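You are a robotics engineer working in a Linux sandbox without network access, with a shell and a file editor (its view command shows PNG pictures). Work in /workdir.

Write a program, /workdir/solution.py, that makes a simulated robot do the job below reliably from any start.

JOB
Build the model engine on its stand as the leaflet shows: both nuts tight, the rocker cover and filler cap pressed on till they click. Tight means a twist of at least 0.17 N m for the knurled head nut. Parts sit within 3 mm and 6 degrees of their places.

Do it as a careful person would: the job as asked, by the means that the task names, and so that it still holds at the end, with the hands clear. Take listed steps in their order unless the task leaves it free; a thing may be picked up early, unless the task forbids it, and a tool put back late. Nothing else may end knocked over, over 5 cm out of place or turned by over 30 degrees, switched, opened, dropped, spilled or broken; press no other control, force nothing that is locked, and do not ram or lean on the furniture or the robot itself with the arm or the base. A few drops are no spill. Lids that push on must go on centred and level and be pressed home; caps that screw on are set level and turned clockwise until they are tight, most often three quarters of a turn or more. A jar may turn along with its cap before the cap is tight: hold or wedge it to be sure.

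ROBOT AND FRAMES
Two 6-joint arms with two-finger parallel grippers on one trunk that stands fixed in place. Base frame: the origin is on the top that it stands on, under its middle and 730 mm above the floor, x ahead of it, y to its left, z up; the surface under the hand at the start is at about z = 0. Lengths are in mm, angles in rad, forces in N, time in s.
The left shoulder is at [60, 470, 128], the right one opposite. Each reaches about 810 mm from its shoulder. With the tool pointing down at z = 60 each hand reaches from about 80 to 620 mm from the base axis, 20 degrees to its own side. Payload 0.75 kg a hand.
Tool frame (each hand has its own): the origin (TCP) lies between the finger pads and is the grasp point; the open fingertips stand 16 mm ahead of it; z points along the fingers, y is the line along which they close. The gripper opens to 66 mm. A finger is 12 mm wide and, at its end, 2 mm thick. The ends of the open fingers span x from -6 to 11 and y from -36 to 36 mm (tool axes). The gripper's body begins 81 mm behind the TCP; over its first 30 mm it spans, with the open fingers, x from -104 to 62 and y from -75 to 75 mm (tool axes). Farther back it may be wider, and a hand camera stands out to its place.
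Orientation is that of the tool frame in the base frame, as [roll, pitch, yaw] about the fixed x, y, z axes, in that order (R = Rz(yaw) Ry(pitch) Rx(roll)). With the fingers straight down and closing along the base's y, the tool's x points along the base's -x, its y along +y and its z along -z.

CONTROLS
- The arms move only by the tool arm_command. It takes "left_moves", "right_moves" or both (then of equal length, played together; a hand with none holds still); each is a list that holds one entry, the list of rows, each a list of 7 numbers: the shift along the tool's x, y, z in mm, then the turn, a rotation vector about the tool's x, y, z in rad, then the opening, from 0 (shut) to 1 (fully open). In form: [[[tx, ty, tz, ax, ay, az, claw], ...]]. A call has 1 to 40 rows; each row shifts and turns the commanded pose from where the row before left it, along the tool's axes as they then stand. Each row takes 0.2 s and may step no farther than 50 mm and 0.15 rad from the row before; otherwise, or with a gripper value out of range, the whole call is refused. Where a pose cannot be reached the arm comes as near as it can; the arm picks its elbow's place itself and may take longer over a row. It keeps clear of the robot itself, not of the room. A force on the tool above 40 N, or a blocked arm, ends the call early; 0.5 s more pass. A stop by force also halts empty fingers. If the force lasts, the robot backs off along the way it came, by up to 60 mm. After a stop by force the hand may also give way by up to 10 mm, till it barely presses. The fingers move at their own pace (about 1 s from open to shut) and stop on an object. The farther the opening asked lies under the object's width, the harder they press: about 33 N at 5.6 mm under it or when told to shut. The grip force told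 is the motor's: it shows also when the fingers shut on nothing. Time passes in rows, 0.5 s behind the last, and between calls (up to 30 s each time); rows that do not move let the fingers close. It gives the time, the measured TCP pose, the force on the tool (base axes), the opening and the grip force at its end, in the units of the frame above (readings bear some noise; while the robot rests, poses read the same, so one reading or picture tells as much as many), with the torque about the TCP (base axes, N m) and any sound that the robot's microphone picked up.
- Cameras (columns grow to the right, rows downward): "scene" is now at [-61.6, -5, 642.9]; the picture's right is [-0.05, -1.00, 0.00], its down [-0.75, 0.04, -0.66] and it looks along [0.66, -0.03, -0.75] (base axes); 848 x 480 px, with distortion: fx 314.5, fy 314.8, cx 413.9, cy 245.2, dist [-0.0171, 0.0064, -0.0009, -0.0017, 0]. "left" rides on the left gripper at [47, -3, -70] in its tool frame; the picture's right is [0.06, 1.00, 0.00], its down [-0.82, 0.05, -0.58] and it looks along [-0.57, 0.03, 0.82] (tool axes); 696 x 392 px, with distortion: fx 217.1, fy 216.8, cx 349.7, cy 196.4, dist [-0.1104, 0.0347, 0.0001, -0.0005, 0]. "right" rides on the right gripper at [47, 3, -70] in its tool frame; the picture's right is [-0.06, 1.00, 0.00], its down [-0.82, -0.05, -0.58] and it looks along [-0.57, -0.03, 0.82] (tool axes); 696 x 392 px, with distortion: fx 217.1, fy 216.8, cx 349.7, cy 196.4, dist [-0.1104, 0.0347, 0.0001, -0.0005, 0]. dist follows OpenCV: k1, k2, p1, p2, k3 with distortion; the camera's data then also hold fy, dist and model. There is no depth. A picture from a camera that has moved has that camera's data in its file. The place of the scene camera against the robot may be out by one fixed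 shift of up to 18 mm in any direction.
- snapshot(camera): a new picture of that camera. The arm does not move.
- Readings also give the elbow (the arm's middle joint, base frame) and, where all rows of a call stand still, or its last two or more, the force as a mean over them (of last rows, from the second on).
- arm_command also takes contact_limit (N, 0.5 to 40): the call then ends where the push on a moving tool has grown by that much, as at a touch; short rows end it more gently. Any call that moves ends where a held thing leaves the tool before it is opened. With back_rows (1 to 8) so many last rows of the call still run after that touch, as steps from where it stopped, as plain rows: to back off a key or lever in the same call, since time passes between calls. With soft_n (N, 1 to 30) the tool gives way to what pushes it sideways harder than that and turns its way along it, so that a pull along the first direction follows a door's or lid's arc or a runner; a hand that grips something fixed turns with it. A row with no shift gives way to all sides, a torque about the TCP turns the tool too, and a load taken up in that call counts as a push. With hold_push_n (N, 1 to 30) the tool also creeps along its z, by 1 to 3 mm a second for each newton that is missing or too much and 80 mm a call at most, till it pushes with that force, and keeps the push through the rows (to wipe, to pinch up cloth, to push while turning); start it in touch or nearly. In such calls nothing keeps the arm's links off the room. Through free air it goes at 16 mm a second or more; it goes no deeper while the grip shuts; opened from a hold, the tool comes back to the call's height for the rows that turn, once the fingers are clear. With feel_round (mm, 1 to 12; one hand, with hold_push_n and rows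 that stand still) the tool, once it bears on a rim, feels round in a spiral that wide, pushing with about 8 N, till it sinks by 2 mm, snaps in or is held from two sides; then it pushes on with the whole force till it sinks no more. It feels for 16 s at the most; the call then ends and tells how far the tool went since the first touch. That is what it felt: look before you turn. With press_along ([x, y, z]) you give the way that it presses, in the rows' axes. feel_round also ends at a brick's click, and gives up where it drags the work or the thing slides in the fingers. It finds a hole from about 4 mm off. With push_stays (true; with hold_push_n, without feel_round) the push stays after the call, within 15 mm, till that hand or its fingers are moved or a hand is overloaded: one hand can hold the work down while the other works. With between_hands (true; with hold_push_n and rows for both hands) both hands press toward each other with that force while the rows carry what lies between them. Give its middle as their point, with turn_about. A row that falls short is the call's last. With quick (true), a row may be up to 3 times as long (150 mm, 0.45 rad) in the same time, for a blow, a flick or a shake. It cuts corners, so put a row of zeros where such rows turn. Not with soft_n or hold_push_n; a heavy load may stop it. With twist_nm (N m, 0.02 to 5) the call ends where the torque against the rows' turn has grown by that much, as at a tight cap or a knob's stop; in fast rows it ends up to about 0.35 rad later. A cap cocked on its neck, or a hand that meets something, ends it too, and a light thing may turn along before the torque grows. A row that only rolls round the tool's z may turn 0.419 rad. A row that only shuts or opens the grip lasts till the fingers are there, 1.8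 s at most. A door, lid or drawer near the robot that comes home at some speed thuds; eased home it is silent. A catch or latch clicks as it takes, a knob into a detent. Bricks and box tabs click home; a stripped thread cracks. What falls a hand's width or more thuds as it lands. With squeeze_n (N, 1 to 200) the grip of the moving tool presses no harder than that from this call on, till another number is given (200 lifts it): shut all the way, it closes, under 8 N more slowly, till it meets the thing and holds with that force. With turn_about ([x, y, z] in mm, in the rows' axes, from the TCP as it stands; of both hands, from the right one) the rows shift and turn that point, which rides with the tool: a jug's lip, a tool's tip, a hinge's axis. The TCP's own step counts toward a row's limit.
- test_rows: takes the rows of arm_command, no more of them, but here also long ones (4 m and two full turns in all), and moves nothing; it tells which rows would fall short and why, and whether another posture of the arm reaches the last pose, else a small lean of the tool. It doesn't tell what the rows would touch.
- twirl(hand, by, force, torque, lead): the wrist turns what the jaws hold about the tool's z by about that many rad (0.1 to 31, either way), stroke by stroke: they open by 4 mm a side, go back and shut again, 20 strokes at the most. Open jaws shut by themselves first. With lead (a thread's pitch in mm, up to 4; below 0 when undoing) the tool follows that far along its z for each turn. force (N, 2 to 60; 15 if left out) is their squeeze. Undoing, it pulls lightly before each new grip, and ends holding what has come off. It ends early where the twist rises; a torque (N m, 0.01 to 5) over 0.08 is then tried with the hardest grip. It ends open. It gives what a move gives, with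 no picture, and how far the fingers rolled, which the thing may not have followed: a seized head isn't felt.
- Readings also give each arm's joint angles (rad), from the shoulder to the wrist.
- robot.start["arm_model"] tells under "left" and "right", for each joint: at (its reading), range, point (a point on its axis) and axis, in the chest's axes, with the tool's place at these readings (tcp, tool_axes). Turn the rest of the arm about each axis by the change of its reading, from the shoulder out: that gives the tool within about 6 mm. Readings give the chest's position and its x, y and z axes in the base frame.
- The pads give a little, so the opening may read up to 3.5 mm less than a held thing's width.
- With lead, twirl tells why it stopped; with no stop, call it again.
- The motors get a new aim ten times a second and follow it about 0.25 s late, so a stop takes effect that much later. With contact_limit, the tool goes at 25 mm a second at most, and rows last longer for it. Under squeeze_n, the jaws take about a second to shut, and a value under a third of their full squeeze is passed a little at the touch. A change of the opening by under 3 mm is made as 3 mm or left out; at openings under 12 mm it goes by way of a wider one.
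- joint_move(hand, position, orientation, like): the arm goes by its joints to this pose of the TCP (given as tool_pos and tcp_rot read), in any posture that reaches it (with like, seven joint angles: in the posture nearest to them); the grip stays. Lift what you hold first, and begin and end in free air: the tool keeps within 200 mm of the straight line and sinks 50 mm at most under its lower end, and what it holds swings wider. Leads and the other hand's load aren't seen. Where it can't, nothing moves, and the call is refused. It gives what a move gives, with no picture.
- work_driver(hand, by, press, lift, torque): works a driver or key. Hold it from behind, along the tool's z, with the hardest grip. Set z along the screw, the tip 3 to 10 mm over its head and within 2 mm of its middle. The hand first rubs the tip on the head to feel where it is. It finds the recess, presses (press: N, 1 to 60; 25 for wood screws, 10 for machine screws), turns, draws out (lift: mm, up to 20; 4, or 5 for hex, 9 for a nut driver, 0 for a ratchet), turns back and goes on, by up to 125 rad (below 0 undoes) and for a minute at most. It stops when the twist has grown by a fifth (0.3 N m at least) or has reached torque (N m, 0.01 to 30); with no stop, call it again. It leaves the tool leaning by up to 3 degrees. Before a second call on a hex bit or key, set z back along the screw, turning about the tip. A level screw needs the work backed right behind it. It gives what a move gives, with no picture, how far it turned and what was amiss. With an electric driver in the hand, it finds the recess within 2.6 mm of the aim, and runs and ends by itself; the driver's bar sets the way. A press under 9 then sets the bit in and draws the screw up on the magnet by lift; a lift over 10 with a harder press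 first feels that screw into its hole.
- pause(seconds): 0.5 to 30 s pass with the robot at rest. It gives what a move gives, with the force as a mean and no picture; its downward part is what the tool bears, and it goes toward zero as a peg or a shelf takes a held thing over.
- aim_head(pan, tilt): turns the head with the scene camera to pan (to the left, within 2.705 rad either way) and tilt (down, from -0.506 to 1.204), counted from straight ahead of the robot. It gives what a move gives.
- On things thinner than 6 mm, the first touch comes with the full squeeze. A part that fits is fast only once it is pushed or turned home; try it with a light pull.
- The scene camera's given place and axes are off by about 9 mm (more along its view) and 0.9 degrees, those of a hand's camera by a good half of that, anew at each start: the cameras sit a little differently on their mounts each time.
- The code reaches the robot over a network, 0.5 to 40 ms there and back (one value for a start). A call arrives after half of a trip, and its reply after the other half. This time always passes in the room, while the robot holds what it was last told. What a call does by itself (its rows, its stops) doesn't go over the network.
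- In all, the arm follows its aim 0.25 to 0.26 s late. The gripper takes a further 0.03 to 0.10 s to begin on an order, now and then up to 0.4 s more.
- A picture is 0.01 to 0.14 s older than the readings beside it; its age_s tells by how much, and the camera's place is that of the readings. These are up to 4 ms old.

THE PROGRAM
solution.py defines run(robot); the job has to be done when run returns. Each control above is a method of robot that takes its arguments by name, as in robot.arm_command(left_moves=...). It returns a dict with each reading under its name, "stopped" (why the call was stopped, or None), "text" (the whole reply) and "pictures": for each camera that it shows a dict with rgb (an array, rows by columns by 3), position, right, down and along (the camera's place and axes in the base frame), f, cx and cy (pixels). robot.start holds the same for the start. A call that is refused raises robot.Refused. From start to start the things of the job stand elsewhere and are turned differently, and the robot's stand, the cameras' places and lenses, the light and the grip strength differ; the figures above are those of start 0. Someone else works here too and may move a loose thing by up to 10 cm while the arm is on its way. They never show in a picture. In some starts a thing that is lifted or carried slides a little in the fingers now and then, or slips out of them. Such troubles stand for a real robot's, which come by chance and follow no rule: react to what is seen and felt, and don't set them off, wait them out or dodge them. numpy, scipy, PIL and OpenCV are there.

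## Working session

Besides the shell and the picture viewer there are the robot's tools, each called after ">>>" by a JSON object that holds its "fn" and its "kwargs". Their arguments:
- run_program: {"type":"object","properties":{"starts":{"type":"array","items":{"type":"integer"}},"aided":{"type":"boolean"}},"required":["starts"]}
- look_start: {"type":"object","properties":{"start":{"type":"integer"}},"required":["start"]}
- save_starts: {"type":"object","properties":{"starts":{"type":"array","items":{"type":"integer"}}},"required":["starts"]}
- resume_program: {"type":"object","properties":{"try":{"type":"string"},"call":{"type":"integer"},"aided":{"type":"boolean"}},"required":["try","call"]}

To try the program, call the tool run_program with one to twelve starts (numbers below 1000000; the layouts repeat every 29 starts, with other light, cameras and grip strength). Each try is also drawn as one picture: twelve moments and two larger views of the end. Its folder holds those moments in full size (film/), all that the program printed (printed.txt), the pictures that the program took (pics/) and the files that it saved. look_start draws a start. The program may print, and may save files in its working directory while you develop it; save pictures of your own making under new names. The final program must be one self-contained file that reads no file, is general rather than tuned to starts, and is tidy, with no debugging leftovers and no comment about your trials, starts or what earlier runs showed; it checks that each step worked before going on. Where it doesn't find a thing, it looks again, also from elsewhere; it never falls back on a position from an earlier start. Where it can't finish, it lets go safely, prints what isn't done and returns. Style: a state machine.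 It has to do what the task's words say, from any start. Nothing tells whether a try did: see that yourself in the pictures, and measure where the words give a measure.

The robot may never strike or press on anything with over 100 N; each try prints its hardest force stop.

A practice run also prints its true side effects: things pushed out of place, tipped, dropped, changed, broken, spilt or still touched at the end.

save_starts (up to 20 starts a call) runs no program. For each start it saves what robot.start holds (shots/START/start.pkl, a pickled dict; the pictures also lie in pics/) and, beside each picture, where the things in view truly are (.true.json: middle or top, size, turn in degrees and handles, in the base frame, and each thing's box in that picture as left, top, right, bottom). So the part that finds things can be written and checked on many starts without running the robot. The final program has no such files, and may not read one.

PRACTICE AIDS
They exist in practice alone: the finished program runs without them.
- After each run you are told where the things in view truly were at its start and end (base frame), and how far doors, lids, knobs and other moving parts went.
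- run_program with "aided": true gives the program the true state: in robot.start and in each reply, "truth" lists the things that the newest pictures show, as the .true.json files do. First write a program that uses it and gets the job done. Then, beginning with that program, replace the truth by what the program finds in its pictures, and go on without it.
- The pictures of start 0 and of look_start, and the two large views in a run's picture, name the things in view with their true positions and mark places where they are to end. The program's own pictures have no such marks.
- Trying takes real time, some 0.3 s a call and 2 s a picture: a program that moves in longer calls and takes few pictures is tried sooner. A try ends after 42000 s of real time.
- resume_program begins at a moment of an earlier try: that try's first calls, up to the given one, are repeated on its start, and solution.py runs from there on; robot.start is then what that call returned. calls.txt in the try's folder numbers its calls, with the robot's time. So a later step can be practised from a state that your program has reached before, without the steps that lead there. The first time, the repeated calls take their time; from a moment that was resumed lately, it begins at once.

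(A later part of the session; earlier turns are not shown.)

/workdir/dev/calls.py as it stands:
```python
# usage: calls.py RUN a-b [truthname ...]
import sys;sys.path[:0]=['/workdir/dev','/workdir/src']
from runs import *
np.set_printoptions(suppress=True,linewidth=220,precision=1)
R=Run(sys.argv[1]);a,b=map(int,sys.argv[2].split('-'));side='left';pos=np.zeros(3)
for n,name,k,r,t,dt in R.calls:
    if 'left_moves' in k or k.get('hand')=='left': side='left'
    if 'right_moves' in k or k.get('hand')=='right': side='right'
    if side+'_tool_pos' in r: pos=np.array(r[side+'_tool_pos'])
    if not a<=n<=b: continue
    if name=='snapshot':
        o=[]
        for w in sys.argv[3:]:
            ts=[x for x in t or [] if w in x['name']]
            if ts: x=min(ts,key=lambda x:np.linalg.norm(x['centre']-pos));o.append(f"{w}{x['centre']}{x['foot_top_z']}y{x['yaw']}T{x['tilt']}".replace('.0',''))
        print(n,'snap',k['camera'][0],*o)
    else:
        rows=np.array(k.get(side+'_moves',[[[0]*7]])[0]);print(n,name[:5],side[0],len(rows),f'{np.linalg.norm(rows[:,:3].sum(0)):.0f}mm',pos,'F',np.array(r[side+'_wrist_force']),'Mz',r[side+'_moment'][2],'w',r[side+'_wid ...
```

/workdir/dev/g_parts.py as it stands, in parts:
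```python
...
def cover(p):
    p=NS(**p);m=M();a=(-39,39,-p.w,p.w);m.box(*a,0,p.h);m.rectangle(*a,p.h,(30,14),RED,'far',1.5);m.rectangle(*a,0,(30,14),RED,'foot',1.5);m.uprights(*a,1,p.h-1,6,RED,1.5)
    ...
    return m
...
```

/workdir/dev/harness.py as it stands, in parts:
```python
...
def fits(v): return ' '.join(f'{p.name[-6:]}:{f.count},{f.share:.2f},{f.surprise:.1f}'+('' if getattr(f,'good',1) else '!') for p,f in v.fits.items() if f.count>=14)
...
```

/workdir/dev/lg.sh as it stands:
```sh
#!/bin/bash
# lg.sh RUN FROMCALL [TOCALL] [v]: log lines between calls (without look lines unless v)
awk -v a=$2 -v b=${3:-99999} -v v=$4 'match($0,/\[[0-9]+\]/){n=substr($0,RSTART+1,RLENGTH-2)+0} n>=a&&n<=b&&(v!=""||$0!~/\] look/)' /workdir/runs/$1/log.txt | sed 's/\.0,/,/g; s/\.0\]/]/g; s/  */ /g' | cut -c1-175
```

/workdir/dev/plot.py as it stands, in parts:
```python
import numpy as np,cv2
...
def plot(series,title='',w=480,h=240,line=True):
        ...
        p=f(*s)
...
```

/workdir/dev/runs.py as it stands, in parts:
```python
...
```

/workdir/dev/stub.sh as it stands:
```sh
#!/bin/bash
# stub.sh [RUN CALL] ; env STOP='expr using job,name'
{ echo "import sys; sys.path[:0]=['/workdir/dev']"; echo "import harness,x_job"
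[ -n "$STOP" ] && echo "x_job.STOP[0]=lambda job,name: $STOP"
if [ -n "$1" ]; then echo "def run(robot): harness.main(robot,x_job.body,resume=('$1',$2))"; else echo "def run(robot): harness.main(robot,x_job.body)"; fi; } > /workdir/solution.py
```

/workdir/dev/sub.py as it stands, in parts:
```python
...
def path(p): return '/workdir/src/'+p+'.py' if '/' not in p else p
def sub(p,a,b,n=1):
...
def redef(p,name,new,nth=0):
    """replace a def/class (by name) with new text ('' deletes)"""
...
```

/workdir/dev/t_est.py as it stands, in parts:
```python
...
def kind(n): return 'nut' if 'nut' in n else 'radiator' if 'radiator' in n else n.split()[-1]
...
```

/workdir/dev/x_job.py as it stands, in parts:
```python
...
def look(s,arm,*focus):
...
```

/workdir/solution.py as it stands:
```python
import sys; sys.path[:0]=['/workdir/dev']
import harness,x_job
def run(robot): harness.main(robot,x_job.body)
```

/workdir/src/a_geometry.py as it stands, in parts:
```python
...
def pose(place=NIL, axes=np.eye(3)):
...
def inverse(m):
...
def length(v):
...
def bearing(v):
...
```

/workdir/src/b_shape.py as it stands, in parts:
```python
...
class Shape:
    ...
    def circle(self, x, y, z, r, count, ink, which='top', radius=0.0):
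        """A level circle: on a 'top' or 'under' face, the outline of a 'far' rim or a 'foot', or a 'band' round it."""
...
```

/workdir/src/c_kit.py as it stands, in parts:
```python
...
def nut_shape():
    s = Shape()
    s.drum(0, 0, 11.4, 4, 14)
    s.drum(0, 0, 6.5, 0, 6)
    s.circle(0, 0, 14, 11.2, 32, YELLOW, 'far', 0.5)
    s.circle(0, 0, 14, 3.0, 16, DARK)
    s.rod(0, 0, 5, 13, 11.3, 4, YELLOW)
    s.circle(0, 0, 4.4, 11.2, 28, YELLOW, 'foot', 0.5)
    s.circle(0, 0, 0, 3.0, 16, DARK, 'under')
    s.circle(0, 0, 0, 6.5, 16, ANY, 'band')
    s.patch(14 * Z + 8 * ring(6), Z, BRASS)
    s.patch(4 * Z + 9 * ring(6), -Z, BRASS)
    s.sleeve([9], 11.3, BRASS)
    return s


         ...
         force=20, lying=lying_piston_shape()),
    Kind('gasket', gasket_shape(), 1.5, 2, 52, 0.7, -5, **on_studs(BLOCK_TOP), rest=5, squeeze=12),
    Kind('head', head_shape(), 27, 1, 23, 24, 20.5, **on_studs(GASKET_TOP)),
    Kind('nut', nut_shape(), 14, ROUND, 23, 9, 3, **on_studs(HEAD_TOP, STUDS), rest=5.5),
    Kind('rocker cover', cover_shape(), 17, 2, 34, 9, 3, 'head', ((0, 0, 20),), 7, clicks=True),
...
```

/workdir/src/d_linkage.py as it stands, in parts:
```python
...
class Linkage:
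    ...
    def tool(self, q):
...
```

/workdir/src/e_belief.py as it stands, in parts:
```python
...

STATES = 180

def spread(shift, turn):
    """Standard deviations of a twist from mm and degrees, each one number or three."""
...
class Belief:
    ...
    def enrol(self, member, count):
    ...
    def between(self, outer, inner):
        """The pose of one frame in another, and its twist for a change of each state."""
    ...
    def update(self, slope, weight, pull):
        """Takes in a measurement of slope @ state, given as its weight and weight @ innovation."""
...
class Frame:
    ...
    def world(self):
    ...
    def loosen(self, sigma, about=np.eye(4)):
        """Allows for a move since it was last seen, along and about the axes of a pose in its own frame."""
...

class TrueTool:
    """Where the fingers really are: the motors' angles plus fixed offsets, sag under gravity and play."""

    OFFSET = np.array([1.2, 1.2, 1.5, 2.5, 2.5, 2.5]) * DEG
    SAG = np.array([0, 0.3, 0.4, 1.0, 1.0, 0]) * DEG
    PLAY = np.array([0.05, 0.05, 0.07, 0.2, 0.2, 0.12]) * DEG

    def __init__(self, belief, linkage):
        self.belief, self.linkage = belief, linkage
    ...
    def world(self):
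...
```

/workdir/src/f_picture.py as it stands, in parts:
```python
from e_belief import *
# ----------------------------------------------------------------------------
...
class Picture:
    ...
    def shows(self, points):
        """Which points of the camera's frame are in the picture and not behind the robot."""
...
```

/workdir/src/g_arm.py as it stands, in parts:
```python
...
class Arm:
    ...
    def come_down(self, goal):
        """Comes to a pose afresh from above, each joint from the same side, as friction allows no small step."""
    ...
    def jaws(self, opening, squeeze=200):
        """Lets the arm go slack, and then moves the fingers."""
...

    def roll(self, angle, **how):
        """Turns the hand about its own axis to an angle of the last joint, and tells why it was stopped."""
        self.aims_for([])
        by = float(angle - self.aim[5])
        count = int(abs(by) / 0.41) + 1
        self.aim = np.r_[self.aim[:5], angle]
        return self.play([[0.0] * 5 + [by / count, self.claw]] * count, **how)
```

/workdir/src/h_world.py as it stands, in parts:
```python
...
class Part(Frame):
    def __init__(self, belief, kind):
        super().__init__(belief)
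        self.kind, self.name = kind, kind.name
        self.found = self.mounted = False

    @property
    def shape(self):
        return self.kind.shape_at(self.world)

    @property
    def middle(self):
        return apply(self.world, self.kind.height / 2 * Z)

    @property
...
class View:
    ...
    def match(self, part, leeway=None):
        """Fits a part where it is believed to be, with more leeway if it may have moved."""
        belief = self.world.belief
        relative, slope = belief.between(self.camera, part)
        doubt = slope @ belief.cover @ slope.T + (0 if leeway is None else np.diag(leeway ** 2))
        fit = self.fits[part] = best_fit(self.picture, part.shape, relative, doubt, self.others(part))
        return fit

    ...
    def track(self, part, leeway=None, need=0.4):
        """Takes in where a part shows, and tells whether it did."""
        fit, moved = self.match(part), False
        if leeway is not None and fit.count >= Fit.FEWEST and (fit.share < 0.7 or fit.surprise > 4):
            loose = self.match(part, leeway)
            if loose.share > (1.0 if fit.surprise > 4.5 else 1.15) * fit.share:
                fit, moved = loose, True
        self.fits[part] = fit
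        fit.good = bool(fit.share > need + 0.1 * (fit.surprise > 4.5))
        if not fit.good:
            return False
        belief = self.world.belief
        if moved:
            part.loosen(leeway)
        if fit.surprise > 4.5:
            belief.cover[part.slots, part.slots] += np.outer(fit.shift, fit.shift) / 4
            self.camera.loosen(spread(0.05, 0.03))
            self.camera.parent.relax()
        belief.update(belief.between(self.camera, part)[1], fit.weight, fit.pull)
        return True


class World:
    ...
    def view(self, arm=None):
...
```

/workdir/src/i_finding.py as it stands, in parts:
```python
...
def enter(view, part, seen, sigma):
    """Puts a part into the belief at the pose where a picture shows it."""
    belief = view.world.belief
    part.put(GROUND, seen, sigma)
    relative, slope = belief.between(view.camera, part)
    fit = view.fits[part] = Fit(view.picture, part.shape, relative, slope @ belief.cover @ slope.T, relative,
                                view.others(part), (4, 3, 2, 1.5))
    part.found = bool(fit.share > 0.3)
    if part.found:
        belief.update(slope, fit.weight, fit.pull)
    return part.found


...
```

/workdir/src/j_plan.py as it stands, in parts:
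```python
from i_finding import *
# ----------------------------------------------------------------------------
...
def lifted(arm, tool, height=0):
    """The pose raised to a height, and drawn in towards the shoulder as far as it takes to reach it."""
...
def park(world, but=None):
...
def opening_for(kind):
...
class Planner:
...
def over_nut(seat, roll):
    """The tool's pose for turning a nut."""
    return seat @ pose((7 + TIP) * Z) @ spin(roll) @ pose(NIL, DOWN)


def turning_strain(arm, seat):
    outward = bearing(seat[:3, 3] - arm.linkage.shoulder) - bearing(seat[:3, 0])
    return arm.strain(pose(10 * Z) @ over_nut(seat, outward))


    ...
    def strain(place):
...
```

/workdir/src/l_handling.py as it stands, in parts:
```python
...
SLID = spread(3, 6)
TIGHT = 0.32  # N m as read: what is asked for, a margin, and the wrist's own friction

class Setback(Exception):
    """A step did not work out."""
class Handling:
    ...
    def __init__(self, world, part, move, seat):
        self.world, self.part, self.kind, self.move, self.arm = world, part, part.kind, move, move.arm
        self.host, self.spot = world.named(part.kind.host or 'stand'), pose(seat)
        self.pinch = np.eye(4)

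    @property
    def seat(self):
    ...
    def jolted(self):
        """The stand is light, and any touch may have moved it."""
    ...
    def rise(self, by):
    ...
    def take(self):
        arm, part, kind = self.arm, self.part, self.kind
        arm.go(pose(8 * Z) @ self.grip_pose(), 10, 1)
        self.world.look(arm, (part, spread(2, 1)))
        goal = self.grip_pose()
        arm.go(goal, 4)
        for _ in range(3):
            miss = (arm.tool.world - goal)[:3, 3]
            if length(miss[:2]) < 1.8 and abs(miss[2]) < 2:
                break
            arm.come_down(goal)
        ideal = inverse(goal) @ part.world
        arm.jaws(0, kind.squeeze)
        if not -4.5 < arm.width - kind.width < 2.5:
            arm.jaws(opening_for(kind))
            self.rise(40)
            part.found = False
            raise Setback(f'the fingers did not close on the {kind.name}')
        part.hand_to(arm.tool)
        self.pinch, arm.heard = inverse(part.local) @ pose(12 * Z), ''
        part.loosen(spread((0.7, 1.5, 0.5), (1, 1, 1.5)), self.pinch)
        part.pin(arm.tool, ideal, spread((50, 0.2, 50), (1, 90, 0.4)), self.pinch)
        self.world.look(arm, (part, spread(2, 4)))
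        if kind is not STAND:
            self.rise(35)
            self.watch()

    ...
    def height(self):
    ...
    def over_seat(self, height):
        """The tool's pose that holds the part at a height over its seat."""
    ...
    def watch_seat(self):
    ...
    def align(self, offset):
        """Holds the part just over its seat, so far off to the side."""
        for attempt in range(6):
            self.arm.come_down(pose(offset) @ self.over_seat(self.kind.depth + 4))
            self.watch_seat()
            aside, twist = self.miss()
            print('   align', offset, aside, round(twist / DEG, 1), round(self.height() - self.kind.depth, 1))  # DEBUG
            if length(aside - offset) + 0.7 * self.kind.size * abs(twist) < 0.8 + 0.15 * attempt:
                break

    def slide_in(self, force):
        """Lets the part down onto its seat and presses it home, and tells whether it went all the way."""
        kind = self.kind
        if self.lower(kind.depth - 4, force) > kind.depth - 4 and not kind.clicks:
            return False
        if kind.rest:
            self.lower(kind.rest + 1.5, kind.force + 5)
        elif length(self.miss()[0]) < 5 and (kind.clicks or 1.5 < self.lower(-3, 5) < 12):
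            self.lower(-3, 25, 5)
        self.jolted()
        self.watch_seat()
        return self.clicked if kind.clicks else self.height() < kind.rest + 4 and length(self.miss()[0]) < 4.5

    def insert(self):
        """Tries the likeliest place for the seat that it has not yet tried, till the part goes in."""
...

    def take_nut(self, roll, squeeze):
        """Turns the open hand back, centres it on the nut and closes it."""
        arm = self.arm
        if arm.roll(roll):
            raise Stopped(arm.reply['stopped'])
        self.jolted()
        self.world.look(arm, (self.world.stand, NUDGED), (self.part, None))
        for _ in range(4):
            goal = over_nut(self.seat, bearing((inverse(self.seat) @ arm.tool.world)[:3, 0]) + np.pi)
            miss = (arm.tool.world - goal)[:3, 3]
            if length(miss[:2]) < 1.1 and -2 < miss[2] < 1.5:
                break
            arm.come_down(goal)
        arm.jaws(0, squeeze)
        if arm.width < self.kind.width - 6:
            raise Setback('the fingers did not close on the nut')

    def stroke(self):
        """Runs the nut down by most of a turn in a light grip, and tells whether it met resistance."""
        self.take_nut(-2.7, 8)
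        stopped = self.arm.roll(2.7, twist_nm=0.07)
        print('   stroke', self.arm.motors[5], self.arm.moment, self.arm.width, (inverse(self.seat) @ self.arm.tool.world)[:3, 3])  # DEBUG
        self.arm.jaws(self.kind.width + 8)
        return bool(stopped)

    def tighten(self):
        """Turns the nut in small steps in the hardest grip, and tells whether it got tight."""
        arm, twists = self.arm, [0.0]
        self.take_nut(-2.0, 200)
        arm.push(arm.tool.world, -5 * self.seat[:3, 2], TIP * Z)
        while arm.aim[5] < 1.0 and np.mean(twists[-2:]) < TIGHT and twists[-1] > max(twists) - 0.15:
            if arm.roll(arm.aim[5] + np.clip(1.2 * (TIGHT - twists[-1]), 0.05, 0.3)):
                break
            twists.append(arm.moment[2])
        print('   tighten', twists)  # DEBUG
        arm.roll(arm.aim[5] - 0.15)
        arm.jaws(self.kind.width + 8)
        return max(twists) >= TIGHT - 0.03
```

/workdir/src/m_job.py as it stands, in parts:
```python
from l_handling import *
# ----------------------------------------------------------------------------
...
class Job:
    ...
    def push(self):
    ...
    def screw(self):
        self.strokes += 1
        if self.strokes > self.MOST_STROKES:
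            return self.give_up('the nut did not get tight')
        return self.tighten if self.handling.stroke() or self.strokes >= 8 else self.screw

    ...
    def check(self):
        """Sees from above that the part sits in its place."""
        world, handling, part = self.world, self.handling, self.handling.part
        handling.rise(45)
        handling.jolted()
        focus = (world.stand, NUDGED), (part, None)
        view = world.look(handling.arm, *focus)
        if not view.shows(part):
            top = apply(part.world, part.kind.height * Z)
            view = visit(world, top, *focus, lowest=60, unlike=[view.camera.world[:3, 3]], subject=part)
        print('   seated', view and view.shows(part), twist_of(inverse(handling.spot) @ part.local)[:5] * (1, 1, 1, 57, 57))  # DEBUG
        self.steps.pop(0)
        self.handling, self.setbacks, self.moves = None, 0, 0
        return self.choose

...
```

```bash
cd /workdir && python3 - <<'E'
import sys;sys.path.insert(0,'dev')
from sub import *
sub('c_kit',"rest=5, squeeze=12","rest=12, squeeze=12")
sub('j_plan','''    """The tool's pose for turning a nut."""
    return seat @ pose((7 + TIP) * Z)''','''    """The tool's pose for turning a nut, with the fingertips just higher than the valve gear."""
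    return seat @ pose((8 + TIP) * Z)''')
redef('l_handling','take_nut','''
    def round_nut(self, higher=0):
        heading = bearing((inverse(self.seat) @ self.arm.tool.world)[:3, 1]) - np.pi / 2
        return pose(higher * Z) @ over_nut(self.seat, heading)

    def face_nut(self):
        """Brings the hand that reaches it best upright over the nut."""
        self.rise(25)
        self.arm = min(self.world.arms, key=lambda arm: turning_strain(arm, self.seat) - 0.3 * (arm is self.arm))
        self.arm.opening = opening_for(self.kind)
        park(self.world, self.arm)
        fly(self.world, self.arm, lifted(self.arm, pose(25 * Z) @ over_nut(self.seat, outward(self.arm, self.seat))))

    def take_nut(self, roll, squeeze):
        """Turns the open hand back well above the valve gear, lowers it round the nut and closes it."""
        arm = self.arm
        arm.go(self.round_nut(12), 6, 1)
        if (arm.tool.world - self.round_nut())[2, 3] < 6 or arm.roll(roll):
            raise Setback('the hand did not come free of the nut')
        self.jolted()
        self.part.loosen(spread((0, 0, 0.6), 0))
        self.world.look(arm, (self.world.stand, NUDGED), (self.part, None))
        for _ in range(5):
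            arm.come_down(goal := self.round_nut())
            miss = (arm.tool.world - goal)[:3, 3]
            print('      nut miss', miss, self.part.local[:3, 3])  # DEBUG
            if length(miss[:2]) < 1.2 and abs(miss[2]) < 2:
                break
        arm.jaws(0, squeeze)
        if arm.width < self.kind.width - 6:
            raise Setback('the fingers did not close on the nut')
''')
sub('l_handling',"        self.arm.jaws(self.kind.width + 8)\n        return bool(stopped)","        self.arm.jaws(opening_for(self.kind))\n        return bool(stopped)")
sub('l_handling',"        arm.jaws(self.kind.width + 8)\n        return max(twists)","        arm.jaws(opening_for(self.kind))\n        return max(twists)")
sub('l_handling',"print('   stroke', self.arm.motors[5], self.arm.moment,","print('   stroke', round(self.arm.motors[5], 2), self.arm.moment[2],")
sub('l_handling',"twists.append(arm.moment[2])","twists.append(float(arm.moment[2]))")
redef('j_plan','turning_strain','''
def outward(arm, seat):
    return bearing(seat[:3, 3] - arm.linkage.shoulder) - bearing(seat[:3, 0])


def turning_strain(arm, seat):
    return arm.strain(pose(10 * Z) @ over_nut(seat, outward(arm, seat)))
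''')
sub('m_job',"""        self.strokes += 1
""","""        self.strokes += 1
        if self.strokes == 1:
            self.handling.face_nut()
""")
sub('m_job',"        if not view.shows(part):\n","        if not view.shows(part) and part.name != 'piston':\n")
sub('m_job',"view and view.shows(part), twist_of","view and view.shows(part), view and round(view.fits[part].share, 2), twist_of")
E
STOP="job.setbacks>=2" dev/stub.sh 020_start26 415; ls runs/020_start26/ck/41*
```

```text
runs/020_start26/ck/413.pkl
runs/020_start26/ck/415.pkl
```

>>> {"fn": "resume_program", "kwargs": {"try": "020_start26", "call": 415, "aided": true}}

```text
start 26: the program ran to its end; ended at 1020 s after 362 calls; force stops 0; side effects: head nut is still touched; picture: runs/021_start26/film.png
truly, at the start (base frame, mm): engine display stand middle [362.0, -39.0, 70.0], turned -90.0 degrees; model engine block middle [463.0, 96.0, 30.0], turned 86.0 degrees; model piston middle [303.0, 182.0, 21.0], turned -160.0 degrees; model piston middle [243.0, 259.0, 21.0], turned -155.0 degrees; model piston middle [462.0, 225.0, 21.0], turned 145.0 degrees; model head gasket middle [392.0, 165.0, 19.0], turned -90.0 degrees; model cylinder head middle [461.0, -252.0, 28.0], turned -90.0 degrees; model air cleaner middle [271.0, -227.0, 18.0], turned 59.0 degrees; model exhaust stack middle [437.0, -425.0, 39.0], turned -2.0 degrees; model radiator core middle [452.0, 283.0, 54.0], turned -90.0 degrees; model oil filter middle [210.0, 171.0, 26.0], turned 34.0 degrees; knurled head nut middle [260.0, 116.0, 16.0], turned -149.0 degrees; knurled head nut middle [248.0, 3.0, 16.0], turned -48.0 degrees; model rocker cover middle [216.0, -343.0, 21.0], turned -48.0 degrees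; model filler cap middle [373.0, -238.0, 16.0], turned 26.0 degrees; engine project board middle [362.0, -47.0, 12.0], turned -90.0 degrees
truly, at the end (base frame, mm): engine display stand middle [371.0, -36.0, 70.0], turned -94.0 degrees; model engine block middle [371.0, -44.0, 74.0], turned 86.0 degrees; model head gasket middle [370.0, -44.0, 96.0], turned -94.0 degrees; model cylinder head middle [374.0, -44.0, 116.0], turned -94.0 degrees; model air cleaner middle [271.0, -227.0, 18.0], turned 59.0 degrees; model exhaust stack middle [437.0, -425.0, 39.0], turned -2.0 degrees; model radiator core middle [378.0, 53.0, 70.0], turned -94.0 degrees; model oil filter middle [333.0, 11.0, 42.0], turned -78.0 degrees; knurled head nut middle [370.0, -98.0, 144.0], turned -147.0 degrees; knurled head nut middle [374.0, 12.0, 124.0], turned -80.0 degrees; model rocker cover middle [216.0, -343.0, 21.0], turned -48.0 degrees; model filler cap middle [373.0, -238.0, 16.0], turned 26.0 degrees; engine project board middle [362.0, -47.0, 12.0], turned -90.0 degrees; engine leaflet middle [622.0, -47.0, 133.0], turned -90.0 degrees; silicone tub middle [647.0, 443.0, 50.0], turned -76.0 degrees
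LEFT ['nut', 'rocker cover', 'filler cap', 'exhaust stack', 'air cleaner'] the nut would not go onto its seat
```

```bash
cd /workdir && dev/lg.sh 021_start26 415 620 | sed 's/ me .*|/ |/; s/real=[0-9]* //' | grep -v "PICK\|CHOOSE" | head -120
```

```text
 move nut left cost 1.2 mounts True lean [10, 10] goal [355.4 9.3 121.9] T0
== [427] t=610 INSERT nut | true [249, 2, 51] [44, 58] y-48.0 T0
 align [0. 0. 0.] [-2.1 -1. 0. ] -0.0 3.2
 align [0. 0. 0.] [-0.5 0.5 0. ] -0.0 4.6
 sink 10.6 F0 -> 16.8 [ 0.1 0. -0. ] [ 2.1 -2. 9.2]
 align [ 0.2 -0.2 0. ] [ 1.5 0.7 -0. ] -0.0 3.3
 align [ 0.2 -0.2 0. ] [-0.7 -0.4 0. ] -0.0 4.3
 align [ 0.2 -0.2 0. ] [-0.6 -0.8 0. ] -0.0 5.6
 sink 11.6 F0 -> 17.2 [-0.5 -0.8 0. ] [ 1.7 -2. 8.8]
 align [0.5 0. 0. ] [ 1.8 -0.7 -0. ] 0.0 3.4
 align [0.5 0. 0. ] [-0.8 -0.5 0. ] -0.0 3.7
 align [0.5 0. 0. ] [ 1.2 0.2 -0. ] 0.0 4.2
 sink 10.2 F0 -> 16.9 [ 0.7 0. -0. ] [ 0.7 -0.7 11.1]
 align [ 0.2 -0.2 0. ] [ 0.7 0.5 -0. ] -0.0 3.5
 align [ 0.2 -0.2 0. ] [ 0.5 -0.6 -0. ] 0.0 5.6
 sink 11.6 F0 -> 17.0 [ 0.7 -1. -0. ] [ 1.1 -1.9 10.8]
 align [0.2 1. 0. ] [ 1.3 2. -0. ] -0.0 3.8
 align [0.2 1. 0. ] [ 0.2 1.2 -0. ] -0.0 4.7
 sink 10.7 F0 -> 17.1 [ 0.3 0.6 -0. ] [ 0.1 -0.5 10.6]
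 align [-1.2 0. 0. ] [ 3.1 3.2 -0. ] -0.0 3.5
 align [-1.2 0. 0. ] [-2.9 -0.3 0. ] 0.0 3.6
 align [-1.2 0. 0. ] [ 1.1 2. -0. ] -0.0 3.5
 align [-1.2 0. 0. ] [-2.8 0.8 0. ] 0.0 3.4
 align [-1.2 0. 0. ] [-3.2 -1.1 0. ] 0.0 3.9
 align [-1.2 0. 0. ] [-2.2 -1. 0. ] -0.0 3.7
 sink 9.7 F0 -> 16.8 [-2.1 -1.4 0. ] [ 0.9 -0.8 11.6]
 align [-1.2 0.2 0. ] [-1.6 -0. 0. ] -0.0 3.4
 sink 9.4 F0 -> 16.9 [-1.7 -0.6 0. ] [ 0.5 -0.2 10.6]
 align [0. 0. 0.] [ 1.6 1.3 -0. ] -0.0 3.4
 align [0. 0. 0.] [-2.1 -0.4 0. ] 0.0 8.4
 align [0. 0. 0.] [ 3.3 2. -0. ] -0.0 3.4
 align [0. 0. 0.] [-1. -0.2 0. ] 0.0 3.5
 sink 9.5 F0 -> 16.5 [-1. -0.8 0. ] [-0.1 0.7 8.8]
 align [ 0.8 -1.5 0. ] [-0.8 -3. 0. ] -0.0 4.6
 align [ 0.8 -1.5 0. ] [-0.2 -2.1 0. ] -0.0 5.9
 align [ 0.8 -1.5 0. ] [ 0.6 -1.2 -0. ] 0.0 3.5
 sink 9.5 F0 -> 14.6 [ 1.4 -4.1 -0. ] [ 2.1 -4. 8.8]
 align [-1. 1.5 0. ] [-0.8 2.1 0. ] -0.0 3.0
 sink 9.0 F0 -> 8.7 [-1.7 1.4 0. ] [ 0.5 -0.2 3.1]
 sink 3.7 F0 -> 8.4 [-1.2 0.8 0. ] [-0.8 0.3 8.1]
 sink 3.4 F5 -> 8.2 [-1.1 0.7 0. ] [ 0.3 -0.2 11. ]
== [517] t=700 SCREW nut | true [362, 9, 130] [123, 137] y-80.0 T0
 nut miss [-0.4 0.6 0.5] [-55.7 -0.5 115.2]
 stroke 2.69 0.05 22.3 [-0.3 0.1 26.3]
== [526] t=716 SCREW nut | true [362, 9, 130] [123, 137] y-80.0 T0
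 nut miss [-1.1 -1.3 2.2] [-55.2 -0.4 115.4]
 nut miss [0.4 0.1 0. ] [-55.2 -0.4 115.4]
 stroke 2.69 0.09 20.9 [ 0.4 1.6 25.3]
== [534] t=732 SCREW nut | true [362, 9, 129] [122, 136] y-25.0 T0
 nut miss [1.3 1.2 1.4] [-55. -0.4 115. ]
 nut miss [ 0.1 -0.9 0.2] [-55. -0.4 115. ]
 stroke 2.69 0.1 20.9 [-0.1 0.6 26.1]
== [542] t=749 SCREW nut | true [363, 9, 128] [121, 135] y35.0 T0
 nut miss [0.5 0.1 0.8] [-54.9 -0.4 114.2]
 stroke 2.68 0.06 20.7 [-0.6 -0.4 26.9]
== [549] t=764 SCREW nut | true [363, 9, 127] [120, 134] y83.0 T0
 nut miss [ 0.4 -0.2 1.5] [-54.8 -0.4 113.5]
 stroke 2.69 0.09 20.9 [-0.6 -0.2 26.8]
== [556] t=778 SCREW nut | true [363, 9, 126] [119, 133] y125.0 T0
 nut miss [0.5 0.9 1.1] [-54.8 -0.4 112.6]
 stroke 2.69 0.07 21.4 [ 0.3 1.3 27.1]
== [563] t=792 SCREW nut | true [363, 9, 126] [119, 133] y171.0 T0
 nut miss [-0.7 0.5 1. ] [-54.8 -0.4 111.6]
 stroke 2.69 0.14 20.7 [ 2. 2.5 27.4]
== [570] t=808 SCREW nut | true [363, 9, 125] [118, 132] y-139.0 T0
 nut miss [-0.1 0.5 1.8] [-54.8 -0.4 111.1]
 [576] arm_command stopped in row 6 (left hand): the held thing left the tool; the commanded pose is now the measured one {}
 stroke -0.72 -0.01 10.8 [-3.4 -2. 29.4]
== [578] t=822 TIGHTEN nut | true [363, 10, 124] [117, 131] y-67.0 T0
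 nut miss [1.8 0.9 3.2] [-54.8 -0.4 110.9]
 nut miss [ 0.7 0.1 -0. ] [-54.8 -0.4 110.9]
 tighten [0, 0.23, 0.27, 0.32, 0.33]
== [591] t=836 CHECK nut | true [376, 11, 124] [117, 131] y-74.0 T0
 seated True 0.75 [ 1. -0.4 2.9 -0. 0.3]
 move nut right cost 1.7 mounts True lean [20, 20] goal [360.2 -99.2 121.9] T0
== [605] t=854 INSERT nut | true [261, 115, 49] [41, 56] y-141.0 T2
 align [0. 0. 0.] [-1.4 -0.3 0. ] -0.0 3.9
 align [0. 0. 0.] [0. 0.7 0. ] 0.0 4.5
 sink 10.5 F0 -> 17.0 [ 1.9 2.3 -0. ] [-1.1 -2.4 11. ]
 align [ 0. -0.2 0. ] [ 1.7 -1.6 -0. ] -0.0 3.7
 align [ 0. -0.2 0. ] [-1.1 -0.3 0. ] 0.0 3.6
```

```bash
cd /workdir && python3 dev/calls.py 021_start26 574-593 nut stand | cut -c1-130; dev/lg.sh 020_start26 427 439; dev/lg.sh 021_start26 417 436 v | cut -c1-150;  python3 dev/ov.py 021_start26 422 425 435 573 -p nut -z 4 -s 420 -c 4
```

```text
574 arm_c l 6 3mm [359.4   4.2 144.7] F [ 2.6 -3.3  0. ] Mz -0.03 w 36.6  
575 arm_c l 2 6mm [359.4   4.5 144.8] F [-3.3  4.3  0.1] Mz -0.04 w 21.4  
576 arm_c l 14 0mm [357.5   7.1 147.7] F [ 0.6 -0.1  3.3] Mz -0.01 w 10.8  stopped in row 6 (left hand): the held thing left 
577 joint l 1 0mm [357.5   6.3 149.4] F [-4.8  6.2 -2.7] Mz -0.04 w 2.3  
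578 arm_c l 2 8mm [355.7   4.1 146.2] F [-1.8  2.2  0.1] Mz -0.06 w 37.0  
579 arm_c l 4 11mm [360.1  -0.1 151.6] F [ 1.4 -2.9  1.6] Mz 0.05 w 37.0  
580 arm_c l 4 0mm [360.4   0.1 150.7] F [-2.5  2.9 -1. ] Mz -0.1 w 37.0  
581 snap l nut[376, 11, 124][117, 131]y-74T0 stand[372, -36, 70][9, 130]y-95T0
582 arm_c l 6 9mm [371.7   6.3 146.1] F [ 6.  -8.   1.1] Mz -0.09 w 37.0  
583 arm_c l 6 3mm [370.6   5.4 142.8] F [ 6.9 -8.3  1.3] Mz -0.03 w 37.0  
584 arm_c l 2 7mm [370.    5.5 140.5] F [-1.3  2.1 -0.5] Mz -0.04 w 21.4  
585 arm_c l 2 11mm [369.7   5.6 140. ] F [-3.6  6.6  1.1] Mz -0.08 w 21.4  
586 arm_c l 1 0mm [368.1   4.5 140. ] F [ 0.3 -3.1  6.1] Mz 0.23 w 20.2  
587 arm_c l 1 0mm [368.2   4.9 140. ] F [-0.4 -1.   3.1] Mz 0.27 w 20.2  
588 arm_c l 1 0mm [368.2   5.  139.9] F [-1.4  3.3  1.2] Mz 0.32 w 20.2  
589 arm_c l 1 0mm [368.1   5.2 139.8] F [-1.9 -0.6  6.1] Mz 0.33 w 20.2  
590 arm_c l 1 0mm [368.3   5.2 139.7] F [-3.2  4.7  1.3] Mz -0.25 w 20.2  
591 arm_c l 2 8mm [367.3   6.7 138.8] F [-2.1  4.3  4.1] Mz 0.02 w 36.6  
592 arm_c l 7 39mm [362.4  13.7 180.7] F [-5.2  7.4 -2.5] Mz -0.05 w 37.3  
593 snap l nut[374, 12, 124][117, 131]y-80T0 stand[371, -36, 70][9, 130]y-94T0
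== [427] t=610 real=889 INSERT nut me [239. 3.8 50.6] z43.6 y0.5 T0.6 | true [247, 3, 49] [42, 56] y-48.0 T0
 align [0. 0. 0.] [-0. 0.7 -0. ] -0.0 3.1
 sink 9.1 F0 -> 13.0 [-0.4 1.2 0. ] [ 0.7 -1.8 1.8]
 sink 5.5 F0 -> 8.9 [-0.9 1.4 0. ] [ 1.2 -3. 5.3]
 sink 3.9 F0 -> 8.8 [-0.9 1.3 0. ] [ 2.7 -3.2 7.2]
 sink 3.8 F5 -> 8.8 [-1. 1.2 0. ] [ 2.1 -3. 9.5]
== [439] t=623 real=940 SCREW nut me [356.1 9.3 123.3] z116.3 y-15.0 T0.5 | true [362, 9, 130] [123, 137] y-63.0 T0
 [418] look l nut:53,0.83,0.8 stand:125,0.64,1.2 block:32,0.98,1.3 head:118,0.47,1.6!
 [420] look l nut:53,0.86,1.1 stand:83,0.65,1.6 block:33,0.96,1.8 head:28,0.57,2.8
 [422] look l nut:53,0.86,1.4 stand:74,0.68,1.6 block:33,0.98,2.3 gasket:26,0.53,3.0 head:15,0.78,3.4
 [425] look l nut:35,0.97,1.8 stand:48,0.63,1.7 block:27,0.98,2.7
 [427] look l nut:35,0.98,0.9 stand:93,0.61,0.7 block:27,0.98,0.9 head:50,0.61,1.3
== [427] t=610 real=18 INSERT nut me [240.6 2.9 53.1] z46.1 y0.1 T0.7 | true [249, 2, 51] [44, 58] y-48.0 T0
 [429] look l nut:35,0.92,0.4 stand:135,0.67,0.3 diator:56,0.90,2.6 block:19,0.87,2.7 head:117,0.77,1.3
 [431] look l nut:35,0.96,0.3 stand:133,0.71,0.2 diator:56,0.95,2.4 block:18,0.91,3.1 gasket:16,0.00,0.0! head:121,0.71,1.8
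 [433] look l nut:35,0.96,0.5 stand:115,0.75,0.2 diator:56,0.88,2.4 block:15,0.86,1.8 gasket:26,0.41,2.4! head:118,0.73,1.5
 align [0. 0. 0.] [-2.1 -1. 0. ] -0.0 3.2
 [435] look l nut:35,0.96,0.3 stand:128,0.70,0.2 diator:56,0.94,2.3 gasket:26,0.35,2.0! head:119,0.71,1.5
 align [0. 0. 0.] [-0.5 0.5 0. ] -0.0 4.6
 sink 10.6 F0 -> 16.8 [ 0.1 0. -0. ] [ 2.1 -2. 9.2]
```

View /workdir/pics/a.png

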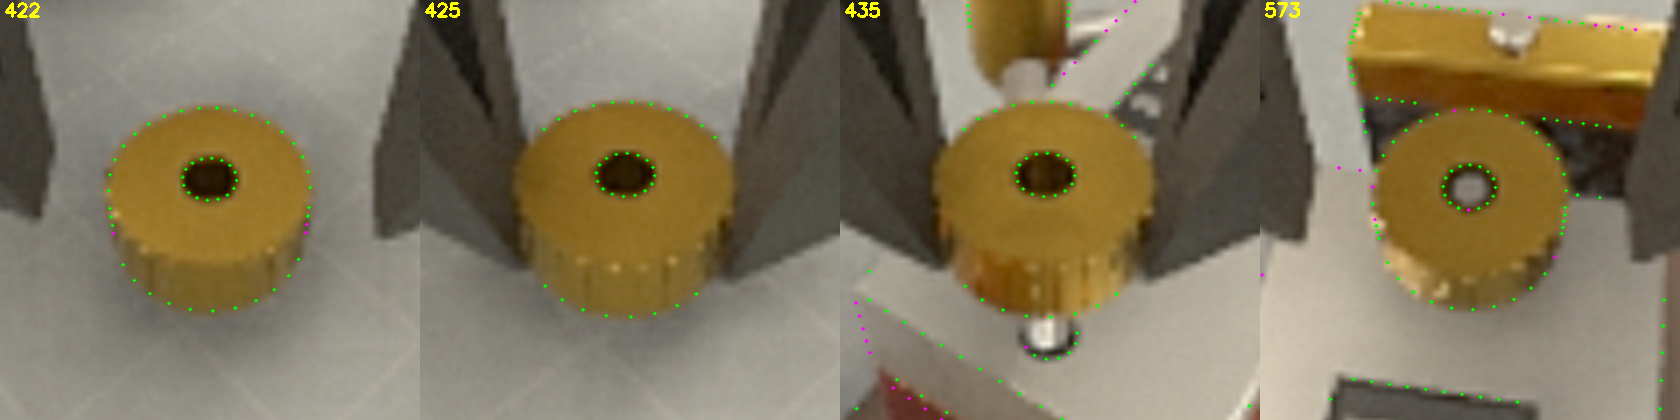

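```bash
cd /workdir && python3 - <<'E'
import sys;sys.path.insert(0,'dev')
from sub import *
sub('c_kit',"""    s.circle(0, 0, 14, 11.2, 32, YELLOW, 'far', 0.5)
    s.circle(0, 0, 14, 3.0, 16, DARK)
    s.rod(0, 0, 5, 13, 11.3, 4, YELLOW)
    s.circle(0, 0, 4.4, 11.2, 28, YELLOW, 'foot', 0.5)""","""    s.circle(0, 0, 14, 11.4, 32, YELLOW, 'far', 0.5)
    s.circle(0, 0, 14, 3.07, 16, DARK)
    s.rod(0, 0, 5, 13, 11.45, 4, YELLOW)
    s.circle(0, 0, 4.1, 11.4, 28, YELLOW, 'foot', 0.5)""")
sub('c_kit',"rest=5.5)","rest=6.3)")
sub('e_belief',"STATES = 180","STATES = 192")
sub('e_belief','''class TrueTool:''','''class Oversize:
    """By what share a part looks larger than its shape, and so nearer than it is."""

    def __init__(self, belief, sigma):
        self.belief, self.slots, self.sigma, self.share = belief, belief.enrol(self, 1), sigma, 0.0
        self.loosen()

    def loosen(self, by=1.0):
        self.belief.cover[self.slots, self.slots] += (by * self.sigma) ** 2

    def correct(self, change):
        self.share += change[0]


class TrueTool:''')
sub('h_world','''        self.found = self.mounted = False
''','''        self.found = self.mounted = False
        self.oversize = Oversize(belief, 0.12 / kind.size)

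    def seen_from(self, camera):
        """The pose at which its shape should show, and its twist for a change of each state."""
        relative, slope = self.belief.between(camera, self)
        nearer = inverse(relative)[:3, 3] - self.kind.height / 2 * Z
        slope[:3, self.oversize.slots] += nearer[:, None]
        return relative @ pose(self.oversize.share * nearer), slope
''')
sub('h_world',"""        belief = self.world.belief
        relative, slope = belief.between(self.camera, part)
        doubt = slope @ belief.cover @ slope.T""","""        relative, slope = part.seen_from(self.camera)
        doubt = slope @ part.belief.cover @ slope.T""")
sub('h_world',"belief.update(belief.between(self.camera, part)[1], fit.weight, fit.pull)","belief.update(part.seen_from(self.camera)[1], fit.weight, fit.pull)")
sub('i_finding',"relative, slope = belief.between(view.camera, part)","relative, slope = part.seen_from(view.camera)")
sub('l_handling',"""        part.pin(arm.tool, ideal,""","""        part.oversize.loosen(0.5)
        part.pin(arm.tool, ideal,""")
sub('l_handling',"self.over_seat(self.kind.depth + 4))","self.over_seat(self.kind.depth + 5))")
sub('l_handling','''    def slide_in(self, force):''','''    def learn_from_rim(self):
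        """A part that has met the rim of its seat shows at what height it truly is."""
        self.watch_seat()
        print('   rim', round(self.height() - self.kind.depth, 1), self.miss()[0], end='')  # DEBUG
        if -2 < self.height() - self.kind.depth < 5:
            self.part.oversize.loosen()
            relative = pose((self.kind.depth - self.height()) * Z) @ inverse(self.host.world) @ self.part.world
            self.part.pin(self.host, relative, spread((50, 50, 0.5), 90))
        print(' ->', round(self.height() - self.kind.depth, 1), self.miss()[0], round(100 * self.part.oversize.share, 1))  # DEBUG

    def slide_in(self, force):''')
sub('l_handling',"""            self.jolted()
            self.rise(self.kind.depth + 10 - self.height())""","""            self.jolted()
            self.learn_from_rim()
            self.rise(self.kind.depth + 10 - self.height())""")
sub('l_handling',"""        return self.clicked if kind.clicks else""","""        print('   end', round(self.height(), 1), self.miss()[0], round(100 * self.part.oversize.share, 1))  # DEBUG
        return self.clicked if kind.clicks else""")
sub('j_plan',"with the fingertips just higher than the valve gear.","with the fingertips about as high as the valve gear.")
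sub('j_plan',"(8 + TIP) * Z","(6 + TIP) * Z")
sub('l_handling',"""        arm.go(self.round_nut(12), 6, 1)
        if (arm.tool.world - self.round_nut())[2, 3] < 6 or arm.roll(roll):""","""        arm.go(self.round_nut(14), 6, 1)
        if (arm.tool.world - self.round_nut())[2, 3] < 8 or arm.roll(roll, 0.41):""")
sub('g_arm',"def roll(self, angle, **how):","def roll(self, angle, pace=0.17, **how):")
sub('g_arm',"int(abs(by) / 0.41) + 1","int(abs(by) / pace) + 1")
sub('l_handling',"TIGHT = 0.32  # N m as read: what is asked for, a margin, and the wrist's own friction","TIGHT, TIGHT_ENOUGH = 0.25, 0.21  # N m: the 0.17 that are asked for, with margins for the reading")
sub('l_handling',"        self.pinch = np.eye(4)\n","        self.pinch, self.idle_twists = np.eye(4), [0.07]\n")
sub('l_handling',"""        self.arm.jaws(opening_for(self.kind))
        return bool(stopped)""","""        if not stopped:
            self.idle_twists.append(self.arm.moment[2])
        self.arm.jaws(opening_for(self.kind))
        return bool(stopped) or self.idle_twists[-1] > np.median(self.idle_twists) + 0.08""")
redef('l_handling','tighten','''
    def tighten(self):
        """Turns the nut in small steps in the hardest grip, and tells whether it got tight."""
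        arm, twists, last = self.arm, [0.0], 1.0
        self.take_nut(-2.0, 200)
        arm.push(arm.tool.world, -8 * self.seat[:3, 2], TIP * Z)
        while arm.aim[5] < last and np.mean(twists[-2:]) < TIGHT and twists[-1] > max(twists) - 0.15:
            if arm.roll(arm.aim[5] + np.clip(1.2 * (TIGHT - twists[-1]), 0.05, 0.3)):
                break
            twists.append(float(arm.moment[2] - np.median(self.idle_twists)))
            if twists[-1] > TIGHT / 2:
                last = min(last, arm.aim[5] + 0.7)
        print('   tighten', np.round(twists, 2).tolist())  # DEBUG
        arm.roll(arm.aim[5] - 0.03)
        arm.jaws(opening_for(self.kind))
        return np.mean(sorted(twists)[-2:]) >= TIGHT_ENOUGH
''')
sub('m_job',"self.handling.stroke() or self.strokes >= 8 else","self.handling.stroke() or self.strokes >= 9 else")
E
STOP="job.setbacks>=2" dev/stub.sh; OMP_NUM_THREADS=1 python3 dev/t_plan.py 26
```

```text
Traceback (most recent call last):
  File "/workdir/dev/t_plan.py", line 23, in <module>
    w=true_world(r);t0=time.time();m=stand_move(w);o=[]
  File "/workdir/dev/t_plan.py", line 10, in true_world
    w=World(F)
  File "/workdir/src/h_world.py", line 95, in __init__
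    self.board, self.leaflet, self.stand = (Part(self.belief, kind) for kind in (BOARD, LEAFLET, STAND))
    ^^^^^^^^^^^^^^^^^^^^^^^^^^^^^^^^^^^^
  File "/workdir/src/h_world.py", line 95, in <genexpr>
    self.board, self.leaflet, self.stand = (Part(self.belief, kind) for kind in (BOARD, LEAFLET, STAND))
                                            ~~~~^^^^^^^^^^^^^^^^^^^
  File "/workdir/src/h_world.py", line 15, in __init__
    self.oversize = Oversize(belief, 0.12 / kind.size)
                                            ^^^^^^^^^
  File "/workdir/src/c_kit.py", line 338, in size
    return length(self.shape.corners[:, :2]).max()
                  ^^^^^^^^^^^^^^^^^^
  File "/workdir/src/b_shape.py", line 91, in corners
    return np.vstack(self.pieces())
           ~~~~~~~~~^^^^^^^^^^^^^^^
ValueError: need at least one array to concatenate
```

>>> {"fn": "run_program", "kwargs": {"starts": [26,25], "aided": true}}

```text
start 26: the program ran to its end; ended at 0 s after 0 calls; force stops 0; side effects: none; picture: runs/022_start26/film.png
truly, at the start (base frame, mm): engine display stand middle [362.0, -39.0, 70.0], turned -90.0 degrees; model engine block middle [463.0, 96.0, 30.0], turned 86.0 degrees; model piston middle [303.0, 182.0, 21.0], turned -160.0 degrees; model piston middle [243.0, 259.0, 21.0], turned -155.0 degrees; model piston middle [462.0, 225.0, 21.0], turned 145.0 degrees; model head gasket middle [392.0, 165.0, 19.0], turned -90.0 degrees; model cylinder head middle [461.0, -252.0, 28.0], turned -90.0 degrees; model air cleaner middle [271.0, -227.0, 18.0], turned 59.0 degrees; model exhaust stack middle [437.0, -425.0, 39.0], turned -2.0 degrees; model radiator core middle [452.0, 283.0, 54.0], turned -90.0 degrees; model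 oil filter middle [210.0, 171.0, 26.0], turned 34.0 degrees; knurled head nut middle [260.0, 116.0, 16.0], turned -149.0 degrees; knurled head nut middle [248.0, 3.0, 16.0], turned -48.0 degrees; model rocker cover middle [216.0, -343.0, 21.0], turned -48.0 degrees; model filler cap middle [373.0, -238.0, 16.0], turned 26.0 degrees; engine project board middle [362.0, -47.0, 12.0], turned -90.0 degrees
truly, at the end (base frame, mm): engine display stand middle [362.0, -39.0, 70.0], turned -90.0 degrees; model engine block middle [463.0, 96.0, 30.0], turned 86.0 degrees; model piston middle [303.0, 182.0, 21.0], turned -160.0 degrees; model piston middle [243.0, 259.0, 21.0], turned -155.0 degrees; model piston middle [462.0, 225.0, 21.0], turned 145.0 degrees; model head gasket middle [392.0, 165.0, 19.0], turned -90.0 degrees; model cylinder head middle [461.0, -252.0, 28.0], turned -90.0 degrees; model air cleaner middle [271.0, -227.0, 18.0], turned 59.0 degrees; model exhaust stack middle [437.0, -425.0, 39.0], turned -2.0 degrees; model radiator core middle [452.0, 283.0, 54.0], turned -90.0 degrees; model oil filter middle [210.0, 171.0, 26.0], turned 34.0 degrees; knurled head nut middle [260.0, 116.0, 16.0], turned -149.0 degrees; knurled head nut middle [248.0, 3.0, 16.0], turned -48.0 degrees; model rocker cover middle [216.0, -343.0, 21.0], turned -48.0 degrees; model filler cap middle [373.0, -238.0, 16.0], turned 26.0 degrees; engine project board middle [362.0, -47.0, 12.0], turned -90.0 degrees
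CRASH

start 25: the program ran to its end; ended at 0 s after 0 calls; force stops 0; side effects: none; picture: runs/022_start25/film.png
truly, at the start (base frame, mm): engine display stand middle [349.0, -21.0, 70.0], turned -91.0 degrees; model engine block middle [470.0, 180.0, 30.0], turned -91.0 degrees; model piston middle [269.0, 207.0, 21.0], turned -42.0 degrees; model piston middle [243.0, 38.0, 21.0], turned -80.0 degrees; model piston middle [235.0, -3.0, 21.0], turned 83.0 degrees; model piston middle [244.0, 80.0, 21.0], turned 17.0 degrees; model head gasket middle [385.0, 182.0, 19.0], turned -91.0 degrees; model cylinder head middle [443.0, -237.0, 28.0], turned -91.0 degrees; model air cleaner middle [301.0, -319.0, 18.0], turned -41.0 degrees; model exhaust stack middle [429.0, -330.0, 39.0], turned -24.0 degrees; model radiator core middle [448.0, 298.0, 54.0], turned -91.0 degrees; model oil filter middle [334.0, 334.0, 26.0], turned -57.0 degrees; knurled head nut middle [299.0, -444.0, 7.0], turned 114.0 degrees; knurled head nut middle [243.0, -346.0, 16.0], turned 168.0 degrees; model rocker cover middle [222.0, -68.0, 21.0], turned 163.0 degrees; model filler cap middle [309.0, -375.0, 16.0], turned -176.0 degrees
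truly, at the end (base frame, mm): engine display stand middle [349.0, -21.0, 70.0], turned -91.0 degrees; model engine block middle [470.0, 180.0, 30.0], turned -91.0 degrees; model piston middle [269.0, 207.0, 21.0], turned -42.0 degrees; model piston middle [243.0, 38.0, 21.0], turned -80.0 degrees; model piston middle [235.0, -3.0, 21.0], turned 83.0 degrees; model piston middle [244.0, 80.0, 21.0], turned 17.0 degrees; model head gasket middle [385.0, 182.0, 19.0], turned -91.0 degrees; model cylinder head middle [443.0, -237.0, 28.0], turned -91.0 degrees; model air cleaner middle [301.0, -319.0, 18.0], turned -41.0 degrees; model exhaust stack middle [429.0, -330.0, 39.0], turned -24.0 degrees; model radiator core middle [448.0, 298.0, 54.0], turned -91.0 degrees; model oil filter middle [334.0, 334.0, 26.0], turned -57.0 degrees; knurled head nut middle [299.0, -444.0, 7.0], turned 114.0 degrees; knurled head nut middle [243.0, -346.0, 16.0], turned 168.0 degrees; model rocker cover middle [222.0, -68.0, 21.0], turned 163.0 degrees; model filler cap middle [309.0, -375.0, 16.0], turned -176.0 degrees
CRASH
```

```bash
cd /workdir && rm -rf runs/022_* && python3 - <<'E'
import sys;sys.path.insert(0,'dev')
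from sub import *
sub('h_world',"0.12 / kind.size)","0.25 / np.ptp(kind.shape.rows[:, :3], axis=0).max())")
E
OMP_NUM_THREADS=1 python3 dev/t_plan.py 26; OMP_NUM_THREADS=1 python3 dev/t_survey.py 2>&1 | tail -5 | cut -c1-300; python3 -m pyflakes --version
```

```text
26
python3.13: No module named pyflakes
```

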